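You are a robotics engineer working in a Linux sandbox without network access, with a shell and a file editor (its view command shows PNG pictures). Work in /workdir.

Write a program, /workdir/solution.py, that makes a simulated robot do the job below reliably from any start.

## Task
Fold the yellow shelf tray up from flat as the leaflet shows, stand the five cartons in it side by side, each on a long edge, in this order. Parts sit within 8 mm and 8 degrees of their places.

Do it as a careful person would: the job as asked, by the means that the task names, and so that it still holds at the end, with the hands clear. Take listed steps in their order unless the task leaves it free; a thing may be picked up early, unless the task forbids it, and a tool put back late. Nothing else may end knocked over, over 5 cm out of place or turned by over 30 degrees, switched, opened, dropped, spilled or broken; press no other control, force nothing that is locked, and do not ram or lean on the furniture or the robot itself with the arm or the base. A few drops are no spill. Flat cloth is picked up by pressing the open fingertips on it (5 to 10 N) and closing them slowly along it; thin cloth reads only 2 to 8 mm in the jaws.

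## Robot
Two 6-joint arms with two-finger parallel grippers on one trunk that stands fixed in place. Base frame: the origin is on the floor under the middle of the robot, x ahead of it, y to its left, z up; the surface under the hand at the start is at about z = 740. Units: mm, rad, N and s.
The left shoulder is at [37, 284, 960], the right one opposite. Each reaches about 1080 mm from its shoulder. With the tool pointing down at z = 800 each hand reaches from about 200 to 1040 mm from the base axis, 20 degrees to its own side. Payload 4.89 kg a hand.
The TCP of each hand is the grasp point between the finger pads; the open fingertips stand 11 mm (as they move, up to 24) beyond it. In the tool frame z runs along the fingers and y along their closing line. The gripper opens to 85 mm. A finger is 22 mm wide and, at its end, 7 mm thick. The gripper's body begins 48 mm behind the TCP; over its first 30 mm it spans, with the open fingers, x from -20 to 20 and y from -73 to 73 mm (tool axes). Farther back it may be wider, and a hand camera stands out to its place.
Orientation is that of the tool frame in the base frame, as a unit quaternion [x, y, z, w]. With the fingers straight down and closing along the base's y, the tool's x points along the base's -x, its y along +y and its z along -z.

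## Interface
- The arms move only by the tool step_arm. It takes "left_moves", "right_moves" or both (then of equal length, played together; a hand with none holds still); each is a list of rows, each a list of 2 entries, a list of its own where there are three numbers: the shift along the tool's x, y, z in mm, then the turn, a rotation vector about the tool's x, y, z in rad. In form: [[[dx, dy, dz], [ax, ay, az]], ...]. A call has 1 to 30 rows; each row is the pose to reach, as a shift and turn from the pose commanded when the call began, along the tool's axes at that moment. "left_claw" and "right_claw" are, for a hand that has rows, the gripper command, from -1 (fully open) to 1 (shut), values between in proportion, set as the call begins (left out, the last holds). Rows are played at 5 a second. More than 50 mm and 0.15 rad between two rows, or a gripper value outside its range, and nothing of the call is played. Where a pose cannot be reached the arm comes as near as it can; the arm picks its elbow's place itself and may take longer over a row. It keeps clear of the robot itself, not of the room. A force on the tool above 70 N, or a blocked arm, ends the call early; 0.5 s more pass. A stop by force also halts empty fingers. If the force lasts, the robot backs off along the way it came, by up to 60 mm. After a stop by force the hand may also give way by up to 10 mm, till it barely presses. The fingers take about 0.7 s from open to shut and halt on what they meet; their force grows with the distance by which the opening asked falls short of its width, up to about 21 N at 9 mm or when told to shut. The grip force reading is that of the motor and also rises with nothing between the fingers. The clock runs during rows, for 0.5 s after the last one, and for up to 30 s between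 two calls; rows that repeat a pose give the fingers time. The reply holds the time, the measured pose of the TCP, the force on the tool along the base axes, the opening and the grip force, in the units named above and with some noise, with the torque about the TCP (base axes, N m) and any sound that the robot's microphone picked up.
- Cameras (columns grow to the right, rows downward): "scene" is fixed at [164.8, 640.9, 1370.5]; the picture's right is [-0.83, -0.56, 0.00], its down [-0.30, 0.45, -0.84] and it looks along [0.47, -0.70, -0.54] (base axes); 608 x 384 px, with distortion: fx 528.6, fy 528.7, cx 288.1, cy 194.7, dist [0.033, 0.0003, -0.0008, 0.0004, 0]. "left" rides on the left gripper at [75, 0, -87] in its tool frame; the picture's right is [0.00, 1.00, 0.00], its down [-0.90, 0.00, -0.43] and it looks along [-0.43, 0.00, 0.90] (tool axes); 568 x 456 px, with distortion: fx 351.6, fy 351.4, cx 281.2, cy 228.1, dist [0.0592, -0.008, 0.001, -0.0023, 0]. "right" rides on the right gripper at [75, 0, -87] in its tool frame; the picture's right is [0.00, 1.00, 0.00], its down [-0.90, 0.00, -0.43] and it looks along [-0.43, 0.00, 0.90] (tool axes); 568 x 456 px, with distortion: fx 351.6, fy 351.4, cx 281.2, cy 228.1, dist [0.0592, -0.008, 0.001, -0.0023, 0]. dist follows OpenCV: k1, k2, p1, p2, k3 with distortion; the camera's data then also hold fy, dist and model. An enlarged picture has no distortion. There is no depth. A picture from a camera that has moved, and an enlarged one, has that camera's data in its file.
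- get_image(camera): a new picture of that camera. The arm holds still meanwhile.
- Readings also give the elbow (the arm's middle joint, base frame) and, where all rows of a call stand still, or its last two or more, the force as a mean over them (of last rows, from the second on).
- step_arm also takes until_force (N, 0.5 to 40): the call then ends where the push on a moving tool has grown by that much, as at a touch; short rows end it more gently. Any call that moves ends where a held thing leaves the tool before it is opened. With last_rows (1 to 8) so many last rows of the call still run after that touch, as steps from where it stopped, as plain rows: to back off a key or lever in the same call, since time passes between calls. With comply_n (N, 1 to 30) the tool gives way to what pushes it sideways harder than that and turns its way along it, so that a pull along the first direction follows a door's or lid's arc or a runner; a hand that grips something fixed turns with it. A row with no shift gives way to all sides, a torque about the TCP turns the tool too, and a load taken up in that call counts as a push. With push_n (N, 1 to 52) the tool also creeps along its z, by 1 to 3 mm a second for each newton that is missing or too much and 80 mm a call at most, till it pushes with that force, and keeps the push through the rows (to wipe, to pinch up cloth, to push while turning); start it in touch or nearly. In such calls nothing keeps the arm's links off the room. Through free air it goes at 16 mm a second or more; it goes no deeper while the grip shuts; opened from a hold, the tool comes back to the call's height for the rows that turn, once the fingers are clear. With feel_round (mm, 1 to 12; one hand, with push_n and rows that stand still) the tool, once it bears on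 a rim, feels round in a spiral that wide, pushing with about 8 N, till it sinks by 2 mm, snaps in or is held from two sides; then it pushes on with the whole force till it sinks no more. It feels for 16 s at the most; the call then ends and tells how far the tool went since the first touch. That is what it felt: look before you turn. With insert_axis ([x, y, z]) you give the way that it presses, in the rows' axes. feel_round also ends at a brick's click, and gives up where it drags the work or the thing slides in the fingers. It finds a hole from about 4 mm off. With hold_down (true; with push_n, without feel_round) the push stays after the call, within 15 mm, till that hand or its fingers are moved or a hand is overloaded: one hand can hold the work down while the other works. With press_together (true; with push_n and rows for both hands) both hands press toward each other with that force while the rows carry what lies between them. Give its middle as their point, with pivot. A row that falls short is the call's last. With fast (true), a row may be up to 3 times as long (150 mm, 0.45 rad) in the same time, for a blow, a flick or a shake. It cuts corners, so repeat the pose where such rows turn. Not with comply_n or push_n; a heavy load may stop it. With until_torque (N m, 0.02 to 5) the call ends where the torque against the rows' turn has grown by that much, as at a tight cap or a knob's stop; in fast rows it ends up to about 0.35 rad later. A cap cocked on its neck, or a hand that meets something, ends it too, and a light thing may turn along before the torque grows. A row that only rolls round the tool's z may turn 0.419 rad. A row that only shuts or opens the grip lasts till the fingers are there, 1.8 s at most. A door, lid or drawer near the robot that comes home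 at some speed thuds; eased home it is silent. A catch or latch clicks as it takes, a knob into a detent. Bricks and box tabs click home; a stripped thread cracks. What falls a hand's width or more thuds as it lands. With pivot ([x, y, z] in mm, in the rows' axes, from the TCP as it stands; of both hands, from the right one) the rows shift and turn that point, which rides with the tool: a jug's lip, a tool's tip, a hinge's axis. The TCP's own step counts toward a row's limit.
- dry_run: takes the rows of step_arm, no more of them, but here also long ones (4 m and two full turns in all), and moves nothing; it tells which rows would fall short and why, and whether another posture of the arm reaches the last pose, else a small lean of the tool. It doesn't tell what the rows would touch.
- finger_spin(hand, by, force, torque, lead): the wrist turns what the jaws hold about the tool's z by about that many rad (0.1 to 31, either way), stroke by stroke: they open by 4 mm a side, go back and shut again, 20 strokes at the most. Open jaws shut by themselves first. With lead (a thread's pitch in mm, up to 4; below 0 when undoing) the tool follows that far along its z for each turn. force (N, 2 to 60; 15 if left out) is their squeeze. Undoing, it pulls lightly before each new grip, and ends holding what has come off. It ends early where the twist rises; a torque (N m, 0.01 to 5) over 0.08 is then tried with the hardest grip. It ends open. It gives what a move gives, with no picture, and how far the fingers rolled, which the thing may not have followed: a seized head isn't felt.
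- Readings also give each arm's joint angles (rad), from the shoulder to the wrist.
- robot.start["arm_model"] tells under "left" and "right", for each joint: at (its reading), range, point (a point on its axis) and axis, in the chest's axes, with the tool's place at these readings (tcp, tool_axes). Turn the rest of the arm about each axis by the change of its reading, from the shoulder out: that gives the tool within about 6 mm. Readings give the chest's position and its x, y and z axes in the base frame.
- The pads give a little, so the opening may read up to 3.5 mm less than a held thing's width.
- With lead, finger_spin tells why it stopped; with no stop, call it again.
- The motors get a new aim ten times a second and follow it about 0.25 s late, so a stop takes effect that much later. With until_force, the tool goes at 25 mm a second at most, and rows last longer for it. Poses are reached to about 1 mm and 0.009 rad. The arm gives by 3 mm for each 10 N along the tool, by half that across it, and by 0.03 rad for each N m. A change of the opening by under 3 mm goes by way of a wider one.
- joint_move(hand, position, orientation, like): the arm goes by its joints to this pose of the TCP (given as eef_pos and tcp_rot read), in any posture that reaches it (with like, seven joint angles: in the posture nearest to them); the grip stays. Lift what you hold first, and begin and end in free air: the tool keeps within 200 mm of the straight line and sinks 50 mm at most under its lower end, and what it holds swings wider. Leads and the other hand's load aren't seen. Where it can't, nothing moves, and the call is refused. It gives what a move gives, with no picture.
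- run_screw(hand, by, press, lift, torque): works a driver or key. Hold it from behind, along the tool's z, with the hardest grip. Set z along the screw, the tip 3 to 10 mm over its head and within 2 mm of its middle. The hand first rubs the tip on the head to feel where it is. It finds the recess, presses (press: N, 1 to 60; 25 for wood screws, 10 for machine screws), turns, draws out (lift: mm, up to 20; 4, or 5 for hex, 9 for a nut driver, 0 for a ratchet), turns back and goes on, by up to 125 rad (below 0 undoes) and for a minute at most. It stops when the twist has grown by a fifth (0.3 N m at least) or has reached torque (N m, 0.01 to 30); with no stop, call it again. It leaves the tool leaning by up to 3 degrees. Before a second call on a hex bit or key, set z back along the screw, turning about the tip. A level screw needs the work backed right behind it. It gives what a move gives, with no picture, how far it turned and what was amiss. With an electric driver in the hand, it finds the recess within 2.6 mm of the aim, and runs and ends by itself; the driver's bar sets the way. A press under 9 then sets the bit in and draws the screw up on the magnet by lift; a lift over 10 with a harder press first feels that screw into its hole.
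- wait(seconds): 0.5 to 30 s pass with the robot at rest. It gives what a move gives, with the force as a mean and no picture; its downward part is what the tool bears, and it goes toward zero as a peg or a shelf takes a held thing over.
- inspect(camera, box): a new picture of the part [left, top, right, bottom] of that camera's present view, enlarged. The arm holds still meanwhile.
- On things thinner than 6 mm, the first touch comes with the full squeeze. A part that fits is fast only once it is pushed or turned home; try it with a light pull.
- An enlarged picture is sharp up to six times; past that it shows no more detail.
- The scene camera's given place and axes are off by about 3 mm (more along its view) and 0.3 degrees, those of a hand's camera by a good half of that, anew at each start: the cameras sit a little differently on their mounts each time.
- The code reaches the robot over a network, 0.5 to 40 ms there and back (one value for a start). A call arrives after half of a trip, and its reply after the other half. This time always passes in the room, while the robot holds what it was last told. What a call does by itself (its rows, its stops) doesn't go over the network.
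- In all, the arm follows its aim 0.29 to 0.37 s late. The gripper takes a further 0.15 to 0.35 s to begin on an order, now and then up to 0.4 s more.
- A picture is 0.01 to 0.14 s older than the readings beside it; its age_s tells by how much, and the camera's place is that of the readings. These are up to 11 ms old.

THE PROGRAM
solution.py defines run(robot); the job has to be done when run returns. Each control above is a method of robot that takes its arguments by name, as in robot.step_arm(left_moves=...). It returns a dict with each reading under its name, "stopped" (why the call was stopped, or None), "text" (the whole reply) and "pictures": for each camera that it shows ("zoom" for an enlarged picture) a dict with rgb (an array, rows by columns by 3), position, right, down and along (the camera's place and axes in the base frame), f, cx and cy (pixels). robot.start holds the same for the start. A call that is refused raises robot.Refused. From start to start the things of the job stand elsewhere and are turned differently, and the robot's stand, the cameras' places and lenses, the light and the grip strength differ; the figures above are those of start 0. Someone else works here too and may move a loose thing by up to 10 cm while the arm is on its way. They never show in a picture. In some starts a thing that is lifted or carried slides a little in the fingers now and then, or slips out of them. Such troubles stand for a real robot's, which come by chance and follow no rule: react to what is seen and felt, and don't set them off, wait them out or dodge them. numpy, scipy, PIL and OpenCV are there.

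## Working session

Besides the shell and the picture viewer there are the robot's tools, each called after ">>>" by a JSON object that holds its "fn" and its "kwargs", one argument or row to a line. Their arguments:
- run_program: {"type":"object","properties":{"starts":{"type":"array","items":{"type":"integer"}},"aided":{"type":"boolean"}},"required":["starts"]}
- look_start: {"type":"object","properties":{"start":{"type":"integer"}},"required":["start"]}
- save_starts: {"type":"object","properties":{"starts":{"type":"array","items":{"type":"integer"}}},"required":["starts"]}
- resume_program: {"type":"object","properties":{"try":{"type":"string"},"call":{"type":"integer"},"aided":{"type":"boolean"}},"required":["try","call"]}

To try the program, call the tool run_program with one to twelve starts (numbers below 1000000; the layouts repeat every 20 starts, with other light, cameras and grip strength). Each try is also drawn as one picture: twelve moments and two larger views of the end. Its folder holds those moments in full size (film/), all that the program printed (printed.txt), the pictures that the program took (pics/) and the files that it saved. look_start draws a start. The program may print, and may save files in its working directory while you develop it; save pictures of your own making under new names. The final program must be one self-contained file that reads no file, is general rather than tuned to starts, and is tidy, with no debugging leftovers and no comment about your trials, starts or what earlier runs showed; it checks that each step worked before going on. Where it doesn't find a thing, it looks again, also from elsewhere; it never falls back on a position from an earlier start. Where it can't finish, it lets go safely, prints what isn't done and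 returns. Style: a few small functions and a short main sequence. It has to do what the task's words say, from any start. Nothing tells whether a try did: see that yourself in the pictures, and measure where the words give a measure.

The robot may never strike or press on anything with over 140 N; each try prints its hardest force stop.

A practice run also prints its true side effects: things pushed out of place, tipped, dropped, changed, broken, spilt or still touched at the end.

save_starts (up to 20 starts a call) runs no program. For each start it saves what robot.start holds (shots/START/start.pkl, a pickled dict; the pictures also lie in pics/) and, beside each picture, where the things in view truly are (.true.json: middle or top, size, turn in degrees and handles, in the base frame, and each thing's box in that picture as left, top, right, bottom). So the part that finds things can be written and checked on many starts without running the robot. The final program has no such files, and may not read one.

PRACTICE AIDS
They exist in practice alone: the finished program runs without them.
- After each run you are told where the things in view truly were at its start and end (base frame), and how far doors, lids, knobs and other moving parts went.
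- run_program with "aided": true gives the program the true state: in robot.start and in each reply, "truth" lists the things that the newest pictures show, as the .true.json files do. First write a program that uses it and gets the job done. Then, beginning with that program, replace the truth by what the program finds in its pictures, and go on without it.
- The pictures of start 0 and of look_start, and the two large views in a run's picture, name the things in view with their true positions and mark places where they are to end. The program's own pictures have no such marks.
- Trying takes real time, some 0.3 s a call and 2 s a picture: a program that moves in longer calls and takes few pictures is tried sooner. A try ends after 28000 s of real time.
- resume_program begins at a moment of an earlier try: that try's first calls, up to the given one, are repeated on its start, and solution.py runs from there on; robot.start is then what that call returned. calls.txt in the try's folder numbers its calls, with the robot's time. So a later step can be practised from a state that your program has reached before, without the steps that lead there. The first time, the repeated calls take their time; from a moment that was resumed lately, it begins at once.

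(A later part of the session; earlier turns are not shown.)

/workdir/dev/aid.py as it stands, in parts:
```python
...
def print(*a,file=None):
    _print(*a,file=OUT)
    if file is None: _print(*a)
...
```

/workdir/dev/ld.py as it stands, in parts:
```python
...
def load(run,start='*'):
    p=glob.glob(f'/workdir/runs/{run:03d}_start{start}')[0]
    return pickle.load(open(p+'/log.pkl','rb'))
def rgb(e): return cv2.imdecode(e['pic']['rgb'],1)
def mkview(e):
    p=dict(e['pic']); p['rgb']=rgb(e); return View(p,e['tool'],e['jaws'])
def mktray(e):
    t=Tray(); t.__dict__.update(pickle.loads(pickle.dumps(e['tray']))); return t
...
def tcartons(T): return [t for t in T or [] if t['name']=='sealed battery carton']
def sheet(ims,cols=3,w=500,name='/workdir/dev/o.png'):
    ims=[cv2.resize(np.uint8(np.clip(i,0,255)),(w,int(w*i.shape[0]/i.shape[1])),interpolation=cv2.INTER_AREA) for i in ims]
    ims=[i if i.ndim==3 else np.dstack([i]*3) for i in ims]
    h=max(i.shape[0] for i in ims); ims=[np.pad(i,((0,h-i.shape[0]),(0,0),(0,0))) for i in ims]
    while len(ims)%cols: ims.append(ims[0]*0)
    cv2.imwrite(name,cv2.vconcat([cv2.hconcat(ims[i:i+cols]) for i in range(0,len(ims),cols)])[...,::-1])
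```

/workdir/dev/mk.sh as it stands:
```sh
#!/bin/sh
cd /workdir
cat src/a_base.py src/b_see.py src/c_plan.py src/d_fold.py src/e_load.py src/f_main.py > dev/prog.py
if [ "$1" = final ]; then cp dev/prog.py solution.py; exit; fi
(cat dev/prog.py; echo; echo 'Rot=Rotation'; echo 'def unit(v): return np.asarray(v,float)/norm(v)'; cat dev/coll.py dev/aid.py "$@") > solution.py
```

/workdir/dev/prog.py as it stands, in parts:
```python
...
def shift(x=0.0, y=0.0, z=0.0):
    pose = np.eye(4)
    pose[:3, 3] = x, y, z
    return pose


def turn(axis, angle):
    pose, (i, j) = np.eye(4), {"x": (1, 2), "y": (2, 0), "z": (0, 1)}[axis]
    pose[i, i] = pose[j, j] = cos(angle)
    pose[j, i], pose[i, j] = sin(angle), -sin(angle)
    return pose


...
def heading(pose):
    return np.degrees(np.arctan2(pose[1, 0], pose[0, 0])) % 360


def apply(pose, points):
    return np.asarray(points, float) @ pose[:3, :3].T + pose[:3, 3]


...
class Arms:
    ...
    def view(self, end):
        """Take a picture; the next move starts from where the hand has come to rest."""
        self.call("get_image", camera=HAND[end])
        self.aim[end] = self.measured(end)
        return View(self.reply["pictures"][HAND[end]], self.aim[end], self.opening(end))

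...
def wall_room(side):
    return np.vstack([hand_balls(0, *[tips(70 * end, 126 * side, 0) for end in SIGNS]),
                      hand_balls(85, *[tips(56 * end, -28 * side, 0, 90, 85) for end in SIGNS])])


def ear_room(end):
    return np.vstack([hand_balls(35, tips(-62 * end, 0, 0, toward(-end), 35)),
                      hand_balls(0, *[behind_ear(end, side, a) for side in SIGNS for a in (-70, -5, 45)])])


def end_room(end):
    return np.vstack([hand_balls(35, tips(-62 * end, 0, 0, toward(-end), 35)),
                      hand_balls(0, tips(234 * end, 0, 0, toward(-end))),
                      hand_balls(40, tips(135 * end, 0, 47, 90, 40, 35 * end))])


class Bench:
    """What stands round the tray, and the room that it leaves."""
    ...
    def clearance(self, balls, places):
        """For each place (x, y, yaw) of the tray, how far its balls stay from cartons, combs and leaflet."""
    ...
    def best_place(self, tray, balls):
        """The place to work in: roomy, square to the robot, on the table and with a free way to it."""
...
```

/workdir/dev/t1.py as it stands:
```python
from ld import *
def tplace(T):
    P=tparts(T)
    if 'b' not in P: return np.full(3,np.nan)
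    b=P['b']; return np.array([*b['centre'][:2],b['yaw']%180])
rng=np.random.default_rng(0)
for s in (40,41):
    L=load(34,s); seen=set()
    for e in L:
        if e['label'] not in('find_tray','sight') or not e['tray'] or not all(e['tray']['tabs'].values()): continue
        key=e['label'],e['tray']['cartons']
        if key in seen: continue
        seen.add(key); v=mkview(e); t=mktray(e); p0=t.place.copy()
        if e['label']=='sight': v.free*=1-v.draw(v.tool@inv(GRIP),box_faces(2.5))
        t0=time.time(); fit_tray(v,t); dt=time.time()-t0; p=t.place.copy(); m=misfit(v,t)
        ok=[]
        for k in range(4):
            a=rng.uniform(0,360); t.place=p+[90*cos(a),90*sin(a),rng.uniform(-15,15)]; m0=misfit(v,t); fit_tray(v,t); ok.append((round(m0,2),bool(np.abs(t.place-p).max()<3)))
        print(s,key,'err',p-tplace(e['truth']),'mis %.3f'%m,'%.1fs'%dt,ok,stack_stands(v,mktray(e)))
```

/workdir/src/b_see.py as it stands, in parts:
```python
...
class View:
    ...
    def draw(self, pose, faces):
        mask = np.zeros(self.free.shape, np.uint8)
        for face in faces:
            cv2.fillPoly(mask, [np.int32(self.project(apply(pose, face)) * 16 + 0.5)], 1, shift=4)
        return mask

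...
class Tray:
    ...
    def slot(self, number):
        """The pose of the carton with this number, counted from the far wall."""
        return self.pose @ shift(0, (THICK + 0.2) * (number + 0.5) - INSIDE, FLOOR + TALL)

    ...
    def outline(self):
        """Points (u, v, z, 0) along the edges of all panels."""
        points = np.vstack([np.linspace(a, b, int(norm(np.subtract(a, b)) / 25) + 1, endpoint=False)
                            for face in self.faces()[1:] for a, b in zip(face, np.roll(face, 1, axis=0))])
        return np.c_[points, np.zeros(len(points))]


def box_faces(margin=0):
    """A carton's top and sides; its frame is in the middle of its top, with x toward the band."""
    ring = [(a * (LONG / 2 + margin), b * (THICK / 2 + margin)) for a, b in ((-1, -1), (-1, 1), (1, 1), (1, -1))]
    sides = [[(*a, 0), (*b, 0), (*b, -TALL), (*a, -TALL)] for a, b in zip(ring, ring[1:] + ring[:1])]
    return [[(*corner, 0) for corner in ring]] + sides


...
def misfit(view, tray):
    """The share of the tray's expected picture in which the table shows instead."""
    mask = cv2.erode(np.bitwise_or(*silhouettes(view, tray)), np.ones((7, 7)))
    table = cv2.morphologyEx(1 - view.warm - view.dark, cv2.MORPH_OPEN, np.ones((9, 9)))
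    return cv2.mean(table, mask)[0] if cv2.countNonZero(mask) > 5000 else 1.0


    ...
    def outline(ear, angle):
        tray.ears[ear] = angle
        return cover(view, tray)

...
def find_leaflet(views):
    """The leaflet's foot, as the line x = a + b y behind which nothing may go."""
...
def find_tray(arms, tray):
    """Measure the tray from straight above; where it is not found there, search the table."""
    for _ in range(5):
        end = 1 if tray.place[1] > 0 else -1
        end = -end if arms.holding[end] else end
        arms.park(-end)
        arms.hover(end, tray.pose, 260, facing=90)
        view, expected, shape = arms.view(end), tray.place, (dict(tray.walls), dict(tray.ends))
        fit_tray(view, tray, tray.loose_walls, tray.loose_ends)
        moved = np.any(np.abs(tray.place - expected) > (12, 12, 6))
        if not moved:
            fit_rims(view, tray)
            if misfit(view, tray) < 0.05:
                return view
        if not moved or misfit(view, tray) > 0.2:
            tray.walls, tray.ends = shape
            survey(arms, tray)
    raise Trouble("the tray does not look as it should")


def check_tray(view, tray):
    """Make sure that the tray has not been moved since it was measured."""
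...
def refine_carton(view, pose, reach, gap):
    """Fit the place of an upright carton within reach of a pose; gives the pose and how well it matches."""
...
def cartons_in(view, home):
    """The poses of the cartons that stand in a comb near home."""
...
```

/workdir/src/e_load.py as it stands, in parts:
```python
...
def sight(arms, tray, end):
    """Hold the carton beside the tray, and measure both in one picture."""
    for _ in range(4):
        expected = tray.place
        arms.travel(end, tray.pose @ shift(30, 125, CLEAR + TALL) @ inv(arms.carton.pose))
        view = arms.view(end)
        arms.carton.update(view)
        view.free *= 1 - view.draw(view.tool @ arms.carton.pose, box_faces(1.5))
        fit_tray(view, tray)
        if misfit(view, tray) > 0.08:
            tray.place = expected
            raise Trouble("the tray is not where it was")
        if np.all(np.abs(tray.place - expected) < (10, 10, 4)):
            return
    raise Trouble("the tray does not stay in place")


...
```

```bash
cd /workdir; python - <<'E'
p='src/e_load.py'; s=open(p).read()
s=s.replace('''        view.free *= 1 - view.draw(view.tool @ arms.carton.pose, box_faces(1.5))
''','''        for carton in [view.tool @ arms.carton.pose] + [tray.slot(number) for number in range(tray.cartons)]:
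            view.free &= ~view.draw(carton, box_faces(2.5))
''')
open(p,'w').write(s)
p='src/b_see.py'; s=open(p).read()
s=s.replace("if misfit(view, tray) < 0.05:","if misfit(view, tray) < 0.05 + 0.02 * tray.cartons:")
open(p,'w').write(s)
E
dev/mk.sh; cd dev; sed -i "s/if e\['label'\]=='sight': v.free.*/for c in ([v.tool@inv(GRIP)]+[t.slot(n) for n in range(t.cartons)])*(e['label']=='sight'): v.free\&=~v.draw(c,box_faces(2.5))/; s/range(4):/range(0):/" t1.py; python t1.py | grep sight
cat > t3.py <<'E'
from ld import *
for s in (40,41):
  for e in load(34,s):
    if e['label']=='take_station':
        v=mkview(e); t=mktray(e); t0=time.time()
        try: check_tray(v,t); r='ok'
        except Trouble: r='BAD'
        dt=time.time()-t0; t.place=t.place+[25,-20,0]
        try: check_tray(v,t); r2='missed'
        except Trouble: r2='caught'
        print(r,r2,'%.1f'%dt,end=' | ')
E
python t3.py
```

```text
40 ('sight', 0) err [-1.1  0.1 -0. ] mis 0.000 0.4s [] True
40 ('sight', 1) err [-1.1  1.1  0.5] mis 0.000 0.6s [] True
40 ('sight', 2) err [-1.4  0.6 -0.1] mis 0.000 0.5s [] True
40 ('sight', 3) err [-2.1  0.8  0.4] mis 0.001 0.4s [] True
40 ('sight', 4) err [-1.9  0.6  0.4] mis 0.001 0.6s [] True
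41 ('sight', 0) err [ 1.4 -0.6  0.2] mis 0.000 0.6s [] True
41 ('sight', 1) err [-0.1 -0.1 -0.6] mis 0.001 0.6s [] True
41 ('sight', 2) err [ 0.1 -0.6  0.5] mis 0.001 0.7s [] True
41 ('sight', 3) err [-1.1  1.7 -0.3] mis 0.001 0.6s [] True
41 ('sight', 4) err [-1.1  0.9  0.2] mis 0.002 0.7s [] True
ok missed 0.6 | ok caught 0.8 | ok caught 0.6 | ok caught 0.6 | ok caught 0.6 | ok caught 0.6 | ok missed 0.5 | ok caught 0.6 | ok caught 0.6 | ok missed 0.5 | ok caught 0.5 | ok caught 0.6 | ok caught 0.6 | ok caught 0.6 | ok caught 0.6 | ok caught 0.6 | ok caught 0.6 | ok missed 0.8 | ok caught 0.6 | ok caught 0.4 | ok caught 0.5 | ok caught 0.3 | ok missed 0.3 | ok caught 0.6 | ok caught 0.5 | ok missed 0.3 | ok caught 0.3 | ok caught 0.4 | ok caught 0.4 | ok caught 0.4 | ok missed 0.5 | ok caught 0.4 | ok caught 0.5 | ok caught 0.3 | 
```

>>> {"fn": "run_program", "kwargs": {
  "starts": [42,43,44,45],
  "aided": true
}}

```text
start 42: the program ran to its end; ended at 215 s after 104 calls; force stops 0; side effects: none; picture: runs/038_start42/film.png
truly, at the start (base frame, mm): yellow shelf tray middle [605.0, -3.0, 741.0], turned 115.0 degrees; sealed battery carton middle [611.0, 362.0, 800.0], turned 23.0 degrees; sealed battery carton middle [634.0, 311.0, 800.0], turned 23.0 degrees; sealed battery carton middle [656.0, 259.0, 800.0], turned 23.0 degrees; sealed battery carton middle [518.0, -248.0, 800.0], turned -4.0 degrees; sealed battery carton middle [514.0, -304.0, 800.0], turned -4.0 degrees; carton comb middle [634.0, 311.0, 755.0], turned -67.0 degrees; yellow shelf tray right inner wall middle [524.0, 169.0, 741.0], turned to -0.0 degrees (shut 90.0, open 0.0); yellow shelf tray right wall top middle [536.0, 144.0, 741.0], turned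 to -0.0 degrees (shut 90.0, open 0.0); yellow shelf tray right front ear middle [622.0, 148.0, 741.0], turned to 0.0 degrees (shut 90.0, open 0.0); yellow shelf tray right outer wall middle [548.0, 118.0, 741.0], turned to 0.0 degrees (shut 90.0, open 0.0); yellow shelf tray right back ear middle [478.0, 80.0, 741.0], turned to 0.0 degrees (shut 90.0, open 0.0); carton comb middle [516.0, -276.0, 755.0], turned -94.0 degrees; yellow shelf tray left inner wall middle [686.0, -175.0, 741.0], turned to -0.0 degrees (shut 90.0, open 0.0); yellow shelf tray left back ear middle [589.0, -154.0, 741.0], turned to 0.0 degrees (shut 90.0, open 0.0); yellow shelf tray left wall top middle [675.0, -150.0, 741.0], turned to -0.0 degrees (shut 90.0, open 0.0)
truly, at the end (base frame, mm): yellow shelf tray middle [598.0, -13.0, 741.0], turned 114.0 degrees; sealed battery carton middle [611.0, 362.0, 800.0], turned 23.0 degrees; sealed battery carton middle [634.0, 311.0, 800.0], turned 23.0 degrees; sealed battery carton middle [656.0, 259.0, 800.0], turned 23.0 degrees; sealed battery carton middle [518.0, -248.0, 800.0], turned -4.0 degrees; sealed battery carton middle [514.0, -304.0, 800.0], turned -4.0 degrees; carton comb middle [516.0, -276.0, 755.0], turned -94.0 degrees; carton comb middle [634.0, 311.0, 755.0], turned -67.0 degrees; yellow shelf tray right front ear middle [605.0, 130.0, 765.0], turned to -23.7 degrees (shut 90.0, open 0.0); yellow shelf tray left back ear middle [578.0, -163.0, 741.0], turned to 0.1 degrees (shut 90.0, open 0.0); yellow shelf tray right inner wall middle [521.0, 161.0, 741.0], turned to -0.0 degrees (shut 90.0, open 0.0); yellow shelf tray right wall top middle [532.0, 136.0, 741.0], turned to -0.0 degrees (shut 90.0, open 0.0); yellow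 shelf tray left inner wall middle [675.0, -186.0, 741.0], turned to -0.0 degrees (shut 90.0, open 0.0); yellow shelf tray left wall top middle [664.0, -161.0, 741.0], turned to -0.0 degrees (shut 90.0, open 0.0); yellow shelf tray left outer wall middle [652.0, -135.0, 741.0], turned to 0.1 degrees (shut 90.0, open 0.0); yellow shelf tray right outer wall middle [543.0, 110.0, 741.0], turned to 0.1 degrees (shut 90.0, open 0.0)
truly, parts that move: yellow shelf tray right inner wall turns from 90 (shut) to 0 (open) degrees: -0 at the start, -0 to -0 on the way, -0 at the end; yellow shelf tray right wall top turns from 90 (shut) to 0 (open) degrees: -0 at the start, -0 to -0 on the way, -0 at the end; yellow shelf tray right front ear turns from 90 (shut) to 0 (open) degrees: 0 at the start, -46.9 to 0 on the way, -23.7 at the end; yellow shelf tray right outer wall turns from 90 (shut) to 0 (open) degrees: 0 at the start, 0 to 0.1 on the way, 0.1 at the end; yellow shelf tray right back ear turns from 90 (shut) to 0 (open) degrees: 0 at the start, 0 to 0.1 on the way, 0.1 at the end; yellow shelf tray left inner wall turns from 90 (shut) to 0 (open) degrees: -0 at the start, -0 to -0 on the way, -0 at the end; yellow shelf tray left back ear turns from 90 (shut) to 0 (open) degrees: 0 at the start, 0 to 0.1 on the way, 0.1 at the end; yellow shelf tray left wall top turns from 90 (shut) to 0 (open) degrees: -0 at the start, -0 to -0 on the way, -0 at the end
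Trouble: the hands have no room beside the tray.
Trouble: the hands have no room beside the tray.
Trouble: the hands have no room beside the tray.
Trouble: the hands have no room beside the tray.
Trouble: the hands have no room beside the tray.
Trouble: the hands have no room beside the tray.
Not done: the second long wall, the left ears, the right ears, the left end wall, the right end wall, carton 1, carton 2, carton 3, carton 4, carton 5.

start 43: the program ran to its end; ended at 1097 s after 561 calls; force stops 0; side effects: none; picture: runs/038_start43/film.png
truly, at the start (base frame, mm): yellow shelf tray middle [548.0, 2.0, 741.0], turned -126.0 degrees; sealed battery carton middle [423.0, 397.0, 800.0], turned 9.0 degrees; sealed battery carton middle [432.0, 341.0, 800.0], turned 9.0 degrees; sealed battery carton middle [440.0, 286.0, 800.0], turned 9.0 degrees; sealed battery carton middle [455.0, -358.0, 800.0], turned -33.0 degrees; sealed battery carton middle [424.0, -404.0, 800.0], turned -33.0 degrees; yellow shelf tray right back ear middle [536.0, -149.0, 741.0], turned to 0.0 degrees (shut 90.0, open 0.0); yellow shelf tray right wall top middle [452.0, -129.0, 741.0], turned to -0.0 degrees (shut 90.0, open 0.0); yellow shelf tray right outer wall middle [469.0, -106.0, 741.0], turned to 0.0 degrees (shut 90.0, open 0.0); yellow shelf tray right inner wall middle [436.0, -151.0, 741.0], turned to -0.0 degrees (shut 90.0, open 0.0); yellow shelf tray back wall middle [614.0, -46.0, 741.0], turned to -0.0 degrees (shut 90.0, open 0.0); yellow shelf tray right front ear middle [408.0, -55.0, 741.0], turned to 0.0 degrees (shut 90.0, open 0.0); carton comb middle [439.0, -381.0, 755.0], turned -123.0 degrees; yellow shelf tray front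 wall middle [483.0, 50.0, 741.0], turned to -0.0 degrees (shut 90.0, open 0.0); yellow shelf tray left inner wall middle [661.0, 156.0, 741.0], turned to -0.0 degrees (shut 90.0, open 0.0); yellow shelf tray left back ear middle [689.0, 60.0, 741.0], turned to 0.0 degrees (shut 90.0, open 0.0)
truly, at the end (base frame, mm): yellow shelf tray middle [513.0, 0.0, 741.0], turned -90.0 degrees; sealed battery carton middle [423.0, 397.0, 800.0], turned 9.0 degrees; sealed battery carton middle [432.0, 341.0, 800.0], turned 9.0 degrees; sealed battery carton middle [438.0, 286.0, 800.0], turned 9.0 degrees; sealed battery carton middle [557.0, -1.0, 797.0], turned -90.0 degrees; sealed battery carton middle [536.0, -1.0, 796.0], turned -90.0 degrees; carton comb middle [439.0, -381.0, 755.0], turned -123.0 degrees; carton comb middle [432.0, 341.0, 755.0], turned -81.0 degrees; yellow shelf tray left wall top middle [513.0, 106.0, 793.0], turned to 87.7 degrees (shut 90.0, open 0.0); yellow shelf tray left inner wall middle [513.0, 103.0, 768.0], turned to 91.9 degrees (shut 90.0, open 0.0)
truly, parts that move: yellow shelf tray right back ear turns from 90 (shut) to 0 (open) degrees: 0 at the start, -39.3 to 155.1 on the way, 89.5 at the end; yellow shelf tray right wall top turns from 90 (shut) to 0 (open) degrees: -0 at the start, -0 to 102.2 on the way, 89 at the end; yellow shelf tray right outer wall turns from 90 (shut) to 0 (open) degrees: 0 at the start, -0.1 to 90.1 on the way, 89.5 at the end; yellow shelf tray right inner wall turns from 90 (shut) to 0 (open) degrees: -0 at the start, -0 to 104.4 on the way, 91.4 at the end; yellow shelf tray back wall turns from 90 (shut) to 0 (open) degrees: -0 at the start, -0 to 152.4 on the way, 90.3 at the end; yellow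 shelf tray right front ear turns from 90 (shut) to 0 (open) degrees: 0 at the start, -51.8 to 153.3 on the way, 89.5 at the end; yellow shelf tray front wall turns from 90 (shut) to 0 (open) degrees: -0 at the start, -0 to 155.3 on the way, 91.2 at the end; yellow shelf tray left inner wall turns from 90 (shut) to 0 (open) degrees: -0 at the start, -0 to 106.9 on the way, 91.9 at the end
Trouble: the end wall is not between the fingers.
Trouble: no carton stands in a comb.
Trouble: no carton stands in a comb.
Trouble: no carton stands in a comb.
Trouble: no carton stands in a comb.
Trouble: no carton stands in a comb.
Trouble: no carton stands in a comb.
Not done: carton 3, carton 4, carton 5.

start 44: the program ran to its end; ended at 307 s after 147 calls; force stops 0; side effects: none; picture: runs/038_start44/film.png
truly, at the start (base frame, mm): yellow shelf tray middle [586.0, -167.0, 741.0], turned 126.0 degrees; sealed battery carton middle [656.0, 187.0, 800.0], turned -38.0 degrees; sealed battery carton middle [621.0, 143.0, 800.0], turned -38.0 degrees; sealed battery carton middle [587.0, 99.0, 800.0], turned -38.0 degrees; sealed battery carton middle [540.0, -420.0, 800.0], turned -13.0 degrees; sealed battery carton middle [528.0, -475.0, 800.0], turned -13.0 degrees; carton comb middle [534.0, -447.0, 755.0], turned -103.0 degrees; yellow shelf tray left back ear middle [598.0, -319.0, 741.0], turned to 0.0 degrees (shut 90.0, open 0.0); carton comb middle [621.0, 143.0, 755.0], turned -128.0 degrees; yellow shelf tray back wall middle [520.0, -215.0, 741.0], turned to -0.0 degrees (shut 90.0, open 0.0); yellow shelf tray left outer wall middle [665.0, -276.0, 741.0], turned to 0.0 degrees (shut 90.0, open 0.0); yellow shelf tray left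 wall top middle [681.0, -299.0, 741.0], turned to -0.0 degrees (shut 90.0, open 0.0); yellow shelf tray right front ear middle [574.0, -16.0, 741.0], turned to 0.0 degrees (shut 90.0, open 0.0); yellow shelf tray left inner wall middle [698.0, -321.0, 741.0], turned to -0.0 degrees (shut 90.0, open 0.0); yellow shelf tray right inner wall middle [474.0, -13.0, 741.0], turned to -0.0 degrees (shut 90.0, open 0.0); yellow shelf tray right wall top middle [491.0, -36.0, 741.0], turned to -0.0 degrees (shut 90.0, open 0.0)
truly, at the end (base frame, mm): yellow shelf tray middle [516.0, -148.0, 741.0], turned 90.0 degrees; sealed battery carton middle [656.0, 187.0, 800.0], turned -38.0 degrees; sealed battery carton middle [621.0, 143.0, 800.0], turned -38.0 degrees; sealed battery carton middle [587.0, 99.0, 800.0], turned -38.0 degrees; sealed battery carton middle [540.0, -420.0, 800.0], turned -13.0 degrees; sealed battery carton middle [528.0, -475.0, 800.0], turned -13.0 degrees; carton comb middle [534.0, -447.0, 755.0], turned -103.0 degrees; carton comb middle [621.0, 143.0, 755.0], turned -128.0 degrees; yellow shelf tray right front ear middle [583.0, -22.0, 765.0], turned to -29.9 degrees (shut 90.0, open 0.0); yellow shelf tray left inner wall middle [517.0, -338.0, 741.0], turned to -0.0 degrees (shut 90.0, open 0.0); yellow shelf tray left front ear middle [584.0, -274.0, 765.0], turned to -29.9 degrees (shut 90.0, open 0.0); yellow shelf tray right inner wall middle [515.0, 42.0, 741.0], turned to -0.0 degrees (shut 90.0, open 0.0); yellow shelf tray left wall top middle [517.0, -311.0, 741.0], turned to -0.0 degrees (shut 90.0, open 0.0); yellow shelf tray right wall top middle [516.0, 14.0, 741.0], turned to -0.0 degrees (shut 90.0, open 0.0); yellow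 shelf tray left outer wall middle [516.0, -282.0, 741.0], turned to 0.0 degrees (shut 90.0, open 0.0); yellow shelf tray right outer wall middle [516.0, -14.0, 741.0], turned to 0.1 degrees (shut 90.0, open 0.0)
truly, parts that move: yellow shelf tray left back ear turns from 90 (shut) to 0 (open) degrees: 0 at the start, 0 to 0.1 on the way, 0.1 at the end; yellow shelf tray back wall turns from 90 (shut) to 0 (open) degrees: -0 at the start, -0 to 0.1 on the way, 0.1 at the end; yellow shelf tray left outer wall turns from 90 (shut) to 0 (open) degrees: 0 at the start, 0 to 0.1 on the way, 0 at the end; yellow shelf tray left wall top turns from 90 (shut) to 0 (open) degrees: -0 at the start, -0 to -0 on the way, -0 at the end; yellow shelf tray right front ear turns from 90 (shut) to 0 (open) degrees: 0 at the start, -56 to 0 on the way, -29.9 at the end; yellow shelf tray left inner wall turns from 90 (shut) to 0 (open) degrees: -0 at the start, -0 to -0 on the way, -0 at the end; yellow shelf tray right inner wall turns from 90 (shut) to 0 (open) degrees: -0 at the start, -0 to -0 on the way, -0 at the end; yellow shelf tray right wall top turns from 90 (shut) to 0 (open) degrees: -0 at the start, -0 to -0 on the way, -0 at the end
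Trouble: a move of the left hand ended early (it fell short).
Trouble: a move of the left hand ended early (it fell short).
Trouble: a move of the left hand ended early (it fell short).
Trouble: a move of the left hand ended early (it fell short).
Trouble: a move of the left hand ended early (it fell short).
Trouble: a move of the left hand ended early (it fell short).
Not done: the second long wall, the left ears, the right ears, the left end wall, the right end wall, carton 1, carton 2, carton 3, carton 4, carton 5.

start 45: the program ran to its end; ended at 976 s after 404 calls; force stops 0; side effects: none; picture: runs/038_start45/film.png
truly, at the start (base frame, mm): yellow shelf tray middle [653.0, 11.0, 741.0], turned -116.0 degrees; sealed battery carton middle [710.0, 418.0, 800.0], turned 23.0 degrees; sealed battery carton middle [731.0, 366.0, 800.0], turned 23.0 degrees; sealed battery carton middle [753.0, 315.0, 800.0], turned 23.0 degrees; sealed battery carton middle [632.0, -310.0, 800.0], turned -12.0 degrees; sealed battery carton middle [621.0, -365.0, 800.0], turned -12.0 degrees; yellow shelf tray right inner wall middle [568.0, -159.0, 741.0], turned to -0.0 degrees (shut 90.0, open 0.0); yellow shelf tray right wall top middle [581.0, -134.0, 741.0], turned to -0.0 degrees (shut 90.0, open 0.0); yellow shelf tray right outer wall middle [594.0, -109.0, 741.0], turned to 0.0 degrees (shut 90.0, open 0.0); carton comb middle [731.0, 366.0, 755.0], turned -67.0 degrees; yellow shelf tray right front ear middle [524.0, -69.0, 741.0], turned to 0.0 degrees (shut 90.0, open 0.0); carton comb middle [626.0, -338.0, 755.0], turned -102.0 degrees; yellow shelf tray right back ear middle [667.0, -140.0, 741.0], turned to 0.0 degrees (shut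 90.0, open 0.0); yellow shelf tray left front ear middle [640.0, 162.0, 741.0], turned to -0.0 degrees (shut 90.0, open 0.0); yellow shelf tray left inner wall middle [738.0, 181.0, 741.0], turned to -0.0 degrees (shut 90.0, open 0.0); yellow shelf tray left wall top middle [726.0, 156.0, 741.0], turned to -0.0 degrees (shut 90.0, open 0.0)
truly, at the end (base frame, mm): sealed battery carton middle [621.0, 40.0, 796.0], turned -91.0 degrees; sealed battery carton middle [641.0, 38.0, 796.0], turned -91.0 degrees; sealed battery carton middle [662.0, 36.0, 796.0], turned -91.0 degrees; sealed battery carton middle [600.0, 39.0, 796.0], turned -90.0 degrees; sealed battery carton middle [579.0, 38.0, 796.0], turned -90.0 degrees; carton comb middle [626.0, -338.0, 755.0], turned -102.0 degrees; carton comb middle [731.0, 366.0, 755.0], turned -67.0 degrees; yellow shelf tray left wall top middle [620.0, 143.0, 793.0], turned to 88.5 degrees (shut 90.0, open 0.0); yellow shelf tray right wall top middle [616.0, -68.0, 793.0], turned to 87.6 degrees (shut 90.0, open 0.0); yellow plug middle [626.0, -602.0, 746.0], turned 179.0 degrees; black plug middle [566.0, -601.0, 746.0], turned 179.0 degrees
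truly, parts that move: yellow shelf tray right inner wall turns from 90 (shut) to 0 (open) degrees: -0 at the start, -0 to 96.2 on the way, 92.3 at the end; yellow shelf tray right wall top turns from 90 (shut) to 0 (open) degrees: -0 at the start, -0 to 103.4 on the way, 87.6 at the end; yellow shelf tray right outer wall turns from 90 (shut) to 0 (open) degrees: 0 at the start, -0.1 to 90.5 on the way, 89.5 at the end; yellow shelf tray right front ear turns from 90 (shut) to 0 (open) degrees: 0 at the start, -46.9 to 152.4 on the way, 89.5 at the end; yellow shelf tray right back ear turns from 90 (shut) to 0 (open) degrees: 0 at the start, -52.8 to 153.7 on the way, 89.5 at the end; yellow shelf tray left front ear turns from 90 (shut) to 0 (open) degrees: -0 at the start, -46.9 to 153.3 on the way, 89.5 at the end; yellow shelf tray left inner wall turns from 90 (shut) to 0 (open) degrees: -0 at the start, -0 to 107.4 on the way, 90.7 at the end; yellow shelf tray left wall top turns from 90 (shut) to 0 (open) degrees: -0 at the start, -0 to 103.9 on the way, 88.5 at the end
Trouble: the carton did not go down into the tray.
Trouble: the carton did not go down into the tray.
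The tray is folded and holds the five cartons.
```

```bash
cd /workdir; for s in 42 44; do cut -c1-200 runs/038_start$s/dev.txt | head -8; done; tail -8 runs/038_start44/trace.txt | cut -c1-170;  grep -v "held\|STOP" runs/038_start43/dev.txt | cut -c1-200| head -20; grep -A14 "sight 3" runs/038_start45/dev.txt | cut -c1-170; grep -c . runs/038_start45/dev.txt
```

```text
10 tray [605.3  -2.1 115.6] err [0.3 0.9 0.4] walls [0. 0.] ends [0. 0. 0. 0.] ears [0, 0, 0, 0] clicks 0 | 
89 tray [605.8  -1.1 116. ] err [-0.2  0.9  0.1] walls [ 0.  95.2] ends [0. 0. 0. 0.] ears [0, -24, 0, -21] clicks 0 | fw=92 lfe=-24 rfe=-24
115 tray [597.8 -11.9 114. ] err [-0.2  1.1  0. ] walls [ 0.  93.8] ends [0. 0. 0. 0.] ears [0, -21, 0, -24] clicks 0 | fw=90 lfe=-24 rfe=-24
Trouble: the hands have no room beside the tray.
126 tray [598.1 -11.9 114. ] err [0.1 1.1 0. ] walls [ 0.  93.8] ends [0. 0. 0. 0.] ears [0, -21, 0, -24] clicks 0 | fw=90 lfe=-24 rfe=-24
Trouble: the hands have no room beside the tray.
142 tray [598.1 -12.9 114. ] err [0.1 0.1 0. ] walls [ 0.  94.5] ends [0. 0. 0. 0.] ears [0, -21, 0, -24] clicks 0 | fw=90 lfe=-24 rfe=-24
Trouble: the hands have no room beside the tray.
10 tray [ 584.3 -168.2  126. ] err [-1.7 -1.2 -0. ] walls [0. 0.] ends [0. 0. 0. 0.] ears [0, 0, 0, 0] clicks 0 | 
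91 tray [ 584.6 -168.2  126.3] err [-2.4 -1.2 -0.2] walls [ 0.  91.5] ends [0. 0. 0. 0.] ears [0, -30, 0, -30] clicks 0 | fw=93 lfe=-30 rfe=-30
119 tray [ 511.1 -148.2   90. ] err [-2.9  0.8  0. ] walls [ 0.  87.8] ends [0. 0. 0. 0.] ears [0, -30, 0, -30] clicks 0 | fw=90 lfe=-30 rfe=-30
CLOSE hand/arm 43 -2 ['travel', 'take_station', 'peel', 'fold_wall']
Trouble: a move of the left hand ended early (it fell short).
CLOSE hand/arm 94 8 ['back_off', 'withdraw', 'persist', 'run']
143 tray [ 511.8 -148.    90. ] err [-2.2  1.   0. ] walls [ 4.5 87.8] ends [0. 0. 0. 0.] ears [0, -30, 0, -30] clicks 0 | fw=90 lfe=-30 rfe=-30
CLOSE hand/arm 45 0 ['travel', 'take_station', 'peel', 'fold_wall']
291 right take_station/hold_floor/fold_wall/raise_wall p=[ 542.8 -203.7   19.2] f=[-0.5, -0.4, 0.2] w=84.8 c=0 g=0.1
293 right touch_down/hold_floor/fold_wall p=[ 542.3 -203.    12.9] f=[-0.4, -0.6, 1.1] w=84.8 c=0 g=0.3
294 right hold_floor/fold_wall/raise_wall p=[ 542.1 -203.    12. ] f=[-6.8, 0.0, 33.5] w=85.4 c=0 g=1.6
299 left back_off/withdraw/let_go/run p=[ 391.6 -115.3  216.6] f=[0.0, 0.3, 0.4] w=0.2 c=0 g=16.7
302 left travel/hover/park/withdraw p=[599.4 142.8 381.1] f=[-0.6, 0.0, -0.3] w=85.4 c=0 g=0.1
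303 right back_off/withdraw/let_go/run p=[ 542.6 -202.5   48.1] f=[0.0, -0.9, -0.2] w=85.1 c=0 g=0.0
304 right travel/hover/park/withdraw p=[ 542.4 -202.7  159.5] f=[-0.1, 0.8, 0.5] w=85.1 c=0 g=0.0
307 right travel/hover/park/withdraw p=[ 512.7 -447.5  380.2] f=[-0.3, 0.2, -0.3] w=85.1 c=0 g=0.0
11 tray [550.2   3.9  53.7] err [ 2.2  1.9 -0.2] walls [0. 0.] ends [0. 0. 0. 0.] ears [0, 0, 0, 0] clicks 0 | 
CLOSE hand/arm 7 45 ['fold_wall', 'raise_wall', 'persist', 'run']
100 tray [552.5   2.9  53.3] err [ 1.5  0.9 -0.2] walls [93.5  0. ] ends [0. 0. 0. 0.] ears [-30, 0, -27, 0] clicks 0 | fw=92 lfe=-27 rfe=-27
146 tray [503.    1.9  90. ] err [2.  1.9 0. ] walls [90.5  0. ] ends [0. 0. 0. 0.] ears [-27, 0, -27, 0] clicks 0 | fw=90 lfe=-27 rfe=-27
212 tray [503.    0.7  89.5] err [ 1.   0.7 -0.1] walls [91.  88.5] ends [0. 0. 0. 0.] ears [-27, -18, -27, -18] clicks 0 | bw=91 fw=90 lbe=-19 lfe=-27 rbe=-19 rfe=-27
332 tray [504.5   1.4  89.8] err [0.5 0.4 0. ] walls [93.5 88.5] ends [0. 0. 0. 0.] ears [91, 105, -27, -18] clicks 0 | bw=91 fw=92 lbe=92 lfe=93 rbe=-19 rfe=-27
452 tray [505.7   0.9  89.6] err [0.7 0.9 0. ] walls [93.5 88.5] ends [0. 0. 0. 0.] ears [92, 89, 84, 87] clicks 0 | bw=91 fw=92 lbe=92 lfe=92 rbe=91 rfe=91
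Trouble: the end wall is not between the fingers.
559 tray [506.7  -1.8  89.8] err [ 0.7 -2.8  0.2] walls [93.  88.5] ends [ 1. 14.  0.  0.] ears [92, 89, 92, 93] clicks 0 | bw=90 fw=92 lbe=88 lfe=88 rbe=91 rfe=91
676 tray [507.   -2.3  90. ] err [-0.  -3.3  0. ] walls [92.5 89.2] ends [86. 89.  0.  0.] ears [92, 89, 95, 93] clicks 2 | bw=90 fw=91 lbe=90 lfe=90 liw=92 low=90 lwt=88 rbe=91 rfe=91
791 tray [508.    0.4  89.7] err [-0.   0.4  0.2] walls [92.5 88.5] ends [ 90. 180.  86.  85.] ears [92, 89, 95, 93] clicks 4 | bw=90 fw=91 lfe=90 liw=92 low=90 lwt=88 rfe=90 riw=91 row=90 rwt=89
833 sight 0 moved [-0.5  0.8  0. ] err [-0.5  1.2  0.2]
863 tray [512.5  -1.3  90.5] err [ 1.5 -0.3  0. ] walls [90 90] ends [ 90 180  90 180] ears [92, 89, 95, 93] clicks 4 | bw=90 fw=91 lfe=90 liw=92 low=90 lwt=88 rfe=90 riw=91 row=90 rwt=89
899 sight 1 moved [-3.   2.5 -0.4] err [-1.5  2.2 -0.4]
929 tray [514.5  -1.8  90.1] err [ 1.5 -1.8  0.1] walls [90 90] ends [ 90 180  90 180] ears [92, 89, 95, 93] clicks 4 | bw=90 fw=91 lfe=90 liw=92 low=90 lwt=88 rbe=90 riw=91 row=90 rwt=89
Trouble: no carton stands in a comb.
958 tray [513.   -2.1  90.1] err [-0.  -2.1  0.1] walls [90 90] ends [ 90 180  90 180] ears [92, 89, 95, 93] clicks 4 | bw=90 fw=91 lfe=90 liw=92 low=90 lwt=88 rbe=90 riw=91 row=90 rwt=89
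Trouble: no carton stands in a comb.
985 tray [513.   -2.1  89.9] err [-0.  -2.1 -0.1] walls [90 90] ends [ 90 180  90 180] ears [92, 89, 95, 93] clicks 4 | bw=90 fw=91 lfe=90 liw=92 low=90 lwt=88 rbe=90 riw=91 row=90 rwt=89
Trouble: no carton stands in a comb.
809 sight 3 moved [1.  0.2 0. ] err [2.3 0.7 0.2]
  held [ 1.7 -3.9] slid [ 0.9  0.  -0.3] pitch 0.3 0.89 true-est [-0.8  4.4  1.6] tilt 1 vs 0.4
  held [ 1.7 -3.9] slid [ 0.8  0.  -0.3] pitch 0.2 0.93 true-est [0.1 4.2 1.9] tilt 1 vs 0.3
839 tray [619.5  39.2  89.4] err [1.5 1.2 0.5] walls [90 90] ends [ 90 180  90 180] ears [91, 89, 90, 93] clicks 4 | bw=89 fw=91 lfe=90 liw=91 low=90 lwt=89 rfe=90 riw=93
  held [ 1.3 -3.5] slid [ 1.2  0.  -0.7] pitch 0.2 0.93 true-est [0.2 4.6 0.8] tilt 2 vs 0.3
861 sight 4 moved [ 0.8 -0.5  0. ] err [2.3 0.7 0.4]
  held [ 1.3 -3.5] slid [ 0.6  0.  -0.4] pitch 0.3 0.93 true-est [0.8 4.5 0.9] tilt 1 vs 0.2
STOP stopped in row 5 (right hand): the force on the tool changed by as much as was asked; the  ['stand_carton', 'load_carton']
  held [ 1.3 -3.5] slid [ 0.9  0.  -0.1] pitch 0.2 0.88 true-est [0.7 3.9 0.3] tilt 1 vs 0.3
Trouble: the carton did not go down into the tray.
892 tray [619.   39.2  89.4] err [1.  1.2 0.5] walls [90 90] ends [ 90 180  90 180] ears [91, 89, 90, 93] clicks 4 | bw=89 fw=91 lfe=90 liw=91 low=90 lwt=88 rfe=90 riw=92
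  held [ 1.3 -3.5] slid [0.7 0.  0.1] pitch 0.1 0.94 true-est [0.1 3.5 0.1] tilt 1 vs 0.1
900 sight 4 moved [ 1.5 -0.8  0. ] err [2.5 0.5 0.4]
  held [ 1.3 -3.5] slid [ 0.9 -0.  -0.4] pitch 0.3 0.85 true-est [-0.2  3.8  0.7] tilt 1 vs 0.1
STOP stopped in row 5 (right hand): the force on the tool changed by as much as was asked; the  ['stand_carton', 'load_carton']
55
```

View /workdir/runs/038_start43/film.png

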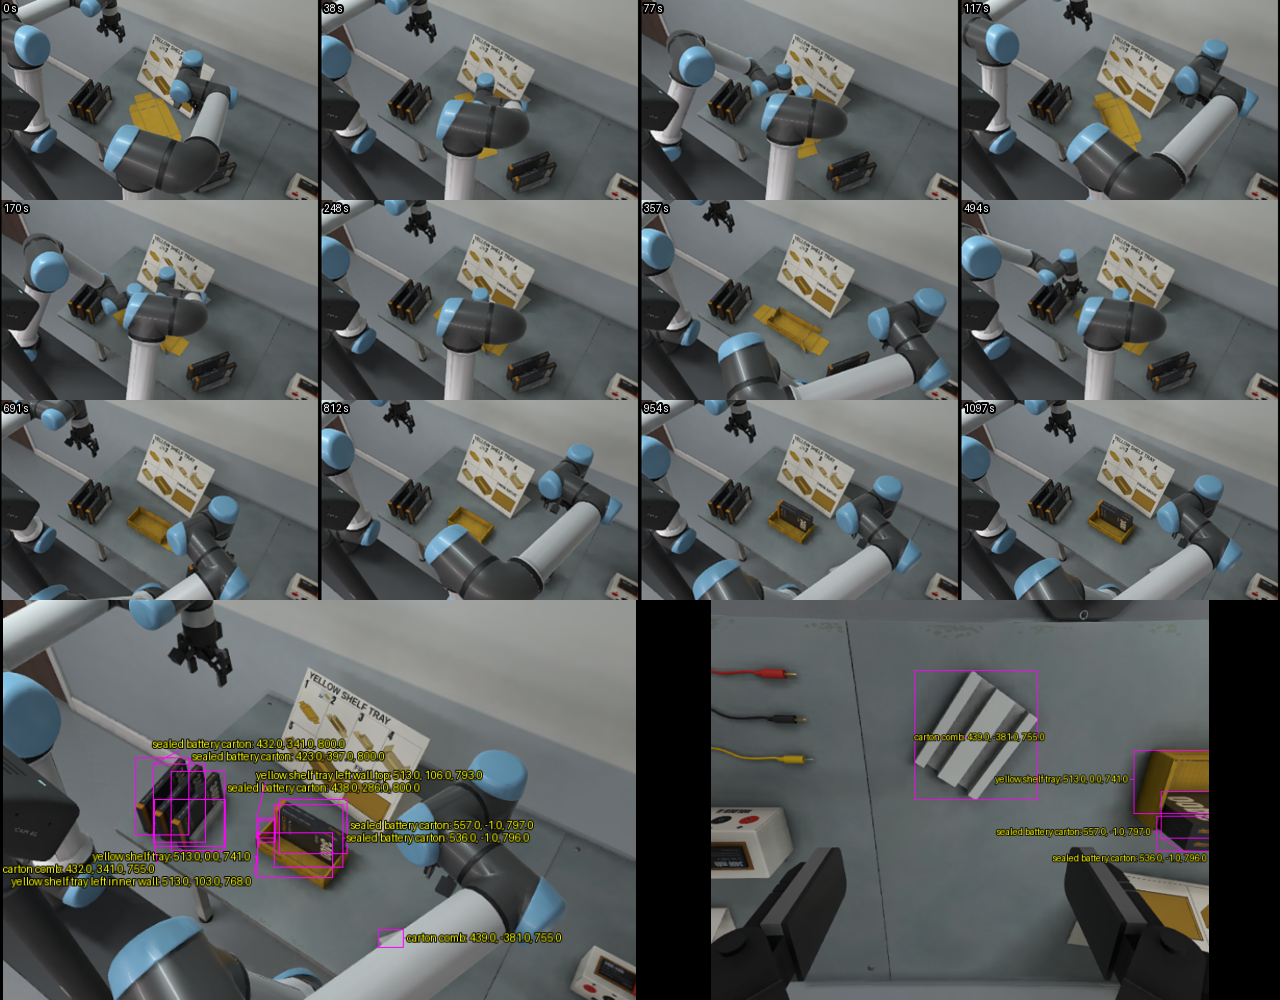

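```bash
cd /workdir/dev; cat > t2.py <<'E'
from ld import *
E=[e for e in load(38,43) if e['label']=='find_cartons' and e['end']==1][:4]
ims=[]
for e in E:
    v=mkview(e); print(v.grey,[(np.round(refine_carton(v,shift(*c['centre'][:2],740+115)@turn('z',c['yaw']+180),6,1.2)[1],3)) for c in tcartons(e['truth'])])
    ims+=[v.rgb,np.dstack([v.warm,v.dark,0*v.dark])*255]
sheet(ims,4,400)
E
python t2.py
```

```text
101.25163 [np.float32(0.0), np.float32(0.0), np.float32(0.0), np.float32(0.0), np.float32(0.0)]
102.03333 [np.float32(0.0), np.float32(0.0), np.float32(0.0), np.float32(0.0), np.float32(0.0)]
111.15661 [np.float32(0.0), np.float32(0.0), np.float32(0.0), np.float32(0.0), np.float32(0.0)]
98.60273 [np.float32(0.0), np.float32(0.0), np.float32(0.0), np.float32(0.0), np.float32(0.0)]
```

View /workdir/dev/o.png

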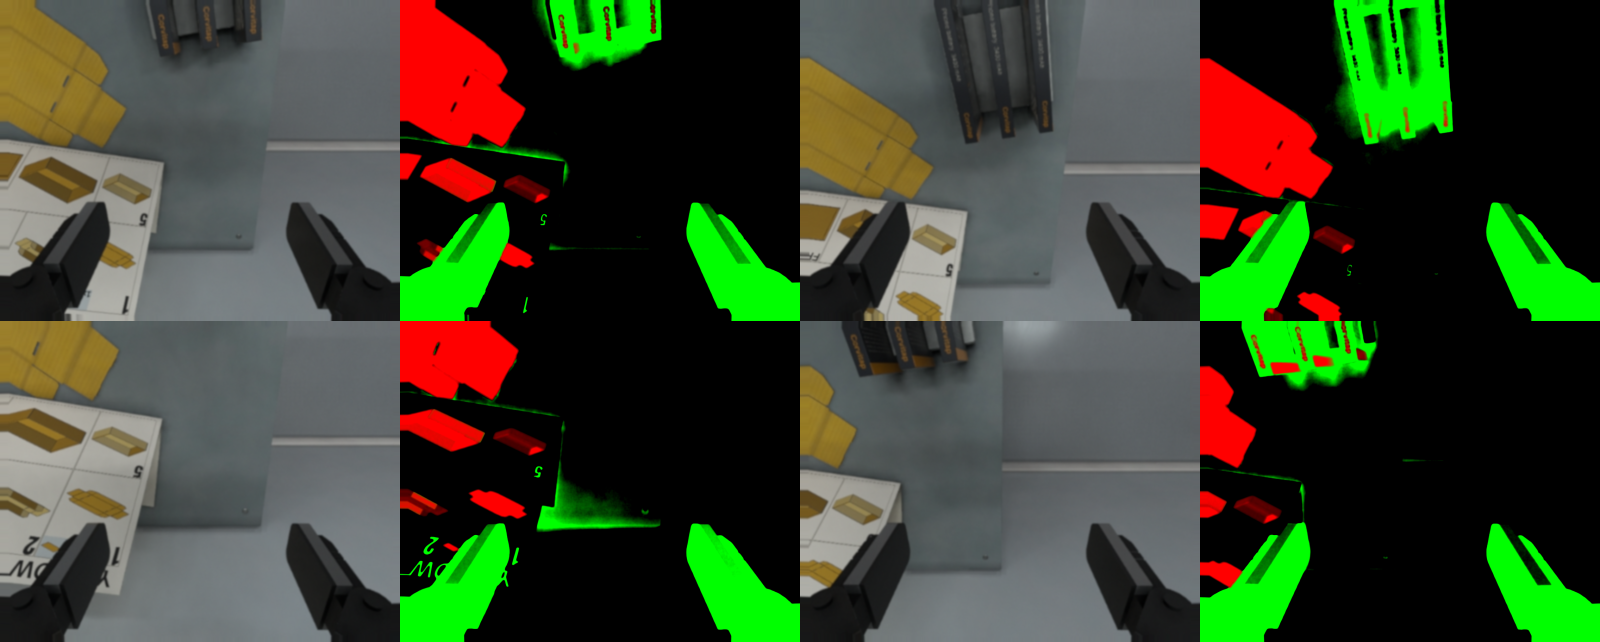

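```bash
cd /workdir/dev; cat lay.py; cat > t2.py <<'E'
from ld import *
L=load(38,42); b=Bench(); b.leaflet=find_leaflet([mkview(e) for e in L[:2]]); print(b.leaflet)
E=[e for e in L if e['label']=='find_cartons']; print([(e['end'],e['up'],round(e['clock'])) for e in E][:12])
for e in E[2:6]:
    print([(c[:2,3].round(),round(heading(c))) for c in cartons_in(mkview(e),e['tool'])])
b.cartons=cartons_in(mkview(E[4]),E[4]['tool'])+cartons_in(mkview(E[5]),E[5]['tool'])
t=mktray(L[2]); t.place=np.array([605.3,-2.1,115.6]); b.front=min([apply(t.pose, t.outline()[:, :3])[:, 0].min()] + [c[0, 3] - 90 for c in b.cartons]) - 10; print(b.front)
t=mktray(E[4]); print(t.place,t.walls)
for p in (t.place,(598,-12,114),(580,0,90),(560,0,90),(560,-10,96),(560,-10,102)):
    print(p,[b.clearance(x,np.array(p))[0].round() for x in (wall_room(1),wall_room(-1),ear_room(1),ear_room(-1),t.outline(),t.outline()+[0,0,33,0],end_room(1),end_room(-1))])
print(b.best_place(t,np.vstack([wall_room(1), ear_room(1), ear_room(-1)])))
sheet([rgb(L[0]),rgb(L[1]),rgb(L[2])])
E
python t2.py
```

```text
import json,pickle,numpy as np,cv2
def layout(s):
    th={}
    for c in ['scene','left','right']:
        for t in json.load(open(f'/workdir/shots/{s}/pics/000_{c}.true.json'))['things']:
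            th[(t['name'],tuple(t['centre']))]=t
    T=list(th.values())
    tray=[t for t in T if t['name']=='yellow shelf tray'][0]
    return (tray['centre'][0],tray['centre'][1],np.radians(tray['yaw']%180)),[(t['centre'][0],t['centre'][1],np.radians(t['yaw'])) for t in T if t['name']=='sealed battery carton']
def proj(c,P):
    d=P-c['position']; q=np.stack([d@c['right'],d@c['down'],d@c['along']],-1)
    x=q[...,:2]/q[...,2:]; k=c.get('dist',[0]*5); r=(x**2).sum(-1,keepdims=True)
    return x*(1+k[0]*r+k[1]*r*r)*c['f']+[c['cx'],c['cy']]
if __name__=='__main__':
    X,Y=np.meshgrid(np.arange(250,1150,3.),np.arange(-700,700,3.),indexing='ij'); P=np.stack([X,Y,0*X+740],-1); rows=[];out={}
    for s in range(20):
        d=pickle.load(open(f'/workdir/shots/{s}/start.pkl','rb')); M=np.zeros(X.shape,np.uint8); V=np.zeros(X.shape+(3,),np.uint8)
        tr,cs=layout(s)
        for h in ('left','right'):
            c=d['pictures'][h]; m=proj(c,P).astype('f'); im=cv2.remap(c['rgb'],m,None,1)
            t=np.median(c['rgb'][:270].min(2)[(c['rgb'][:270,:,2]>=c['rgb'][:270,:,0]*.9)&(c['rgb'][:270].max(2)>50)])
            M|=(im.min(2)>1.35*t)&(X>tr[0]+60)&(abs(Y-tr[1])<330); V=np.where(im.max(2,keepdims=True)>V.max(2,keepdims=True),im,V)
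        M=cv2.morphologyEx(cv2.morphologyEx(M,cv2.MORPH_CLOSE,np.ones((3,3))),cv2.MORPH_OPEN,np.ones((5,5)))
        n,L,S,_=cv2.connectedComponentsWithStats(M); K=np.isin(L,[i for i in range(1,n) if S[i,4]>400])
        best=None
        if K.any():
            js=np.where(K.any(0))[0]; fx=X[K.argmax(0)[js],0]; fy=Y[0,js]
            best=max(((np.abs(fx-a*fy-np.percentile(fx-a*fy,2))<4).sum(),a,np.percentile(fx-a*fy,2)) for a in np.arange(-.35,.35,.01))
            cv2.line(V,(0,int((best[2]-700*best[1]-250)/3)),(466,int((best[2]+700*best[1]-250)/3)),(255,0,0),2); out[s]=best[1:]
        rows.append(cv2.resize(V[::-1,::-1,::-1],(300,193)))
    json.dump(out,open('/workdir/dev/leaf.json','w'))
    cv2.imwrite('/workdir/dev/o.png',cv2.vconcat([cv2.hconcat(rows[i:i+5]) for i in range(0,20,5)]))
(np.float64(845.2285000000002), np.float64(0.23000000000000054))
[(1, 'look', 10), (-1, 'look', 16), (1, 'look', 18), (-1, 'look', 24), (1, 'look', 89), (-1, 'look', 95), (1, 'look', 126), (-1, 'look', 132), (1, 'look', 142), (-1, 'look', 150), (1, 'look', 160), (-1, 'look', 169)]
[(array([610., 361.]), 204), (array([654., 259.]), 203), (array([632., 309.]), 204)]
[(array([ 518., -249.]), 176), (array([ 514., -304.]), 176)]
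[(array([610., 360.]), 203), (array([632., 310.]), 203), (array([655., 258.]), 203)]
[(array([ 518., -249.]), 176), (array([ 515., -303.]), 176)]
414.8941699471487
[605.8  -1.1 116. ] {1: 0.0, -1: np.float64(95.25)}
[605.8  -1.1 116. ] [np.float64(59.0), np.float64(65.0), np.float64(-10.0), np.float64(6.0), np.float64(9.0), np.float64(9.0), np.float64(-2.0), np.float64(21.0)]
(598, -12, 114) [np.float64(52.0), np.float64(70.0), np.float64(-1.0), np.float64(-3.0), np.float64(13.0), np.float64(13.0), np.float64(-0.0), np.float64(14.0)]
(580, 0, 90) [np.float64(75.0), np.float64(79.0), np.float64(6.0), np.float64(22.0), np.float64(0.0), np.float64(0.0), np.float64(-23.0), np.float64(-21.0)]
(560, 0, 90) [np.float64(75.0), np.float64(85.0), np.float64(3.0), np.float64(20.0), np.float64(0.0), np.float64(2.0), np.float64(-22.0), np.float64(-22.0)]
(560, -10, 96) [np.float64(77.0), np.float64(81.0), np.float64(1.0), np.float64(5.0), np.float64(0.0), np.float64(4.0), np.float64(-20.0), np.float64(-23.0)]
(560, -10, 102) [np.float64(67.0), np.float64(81.0), np.float64(3.0), np.float64(1.0), np.float64(0.0), np.float64(3.0), np.float64(-14.0), np.float64(-22.0)]
[595.8 -11.1 114. ]
```

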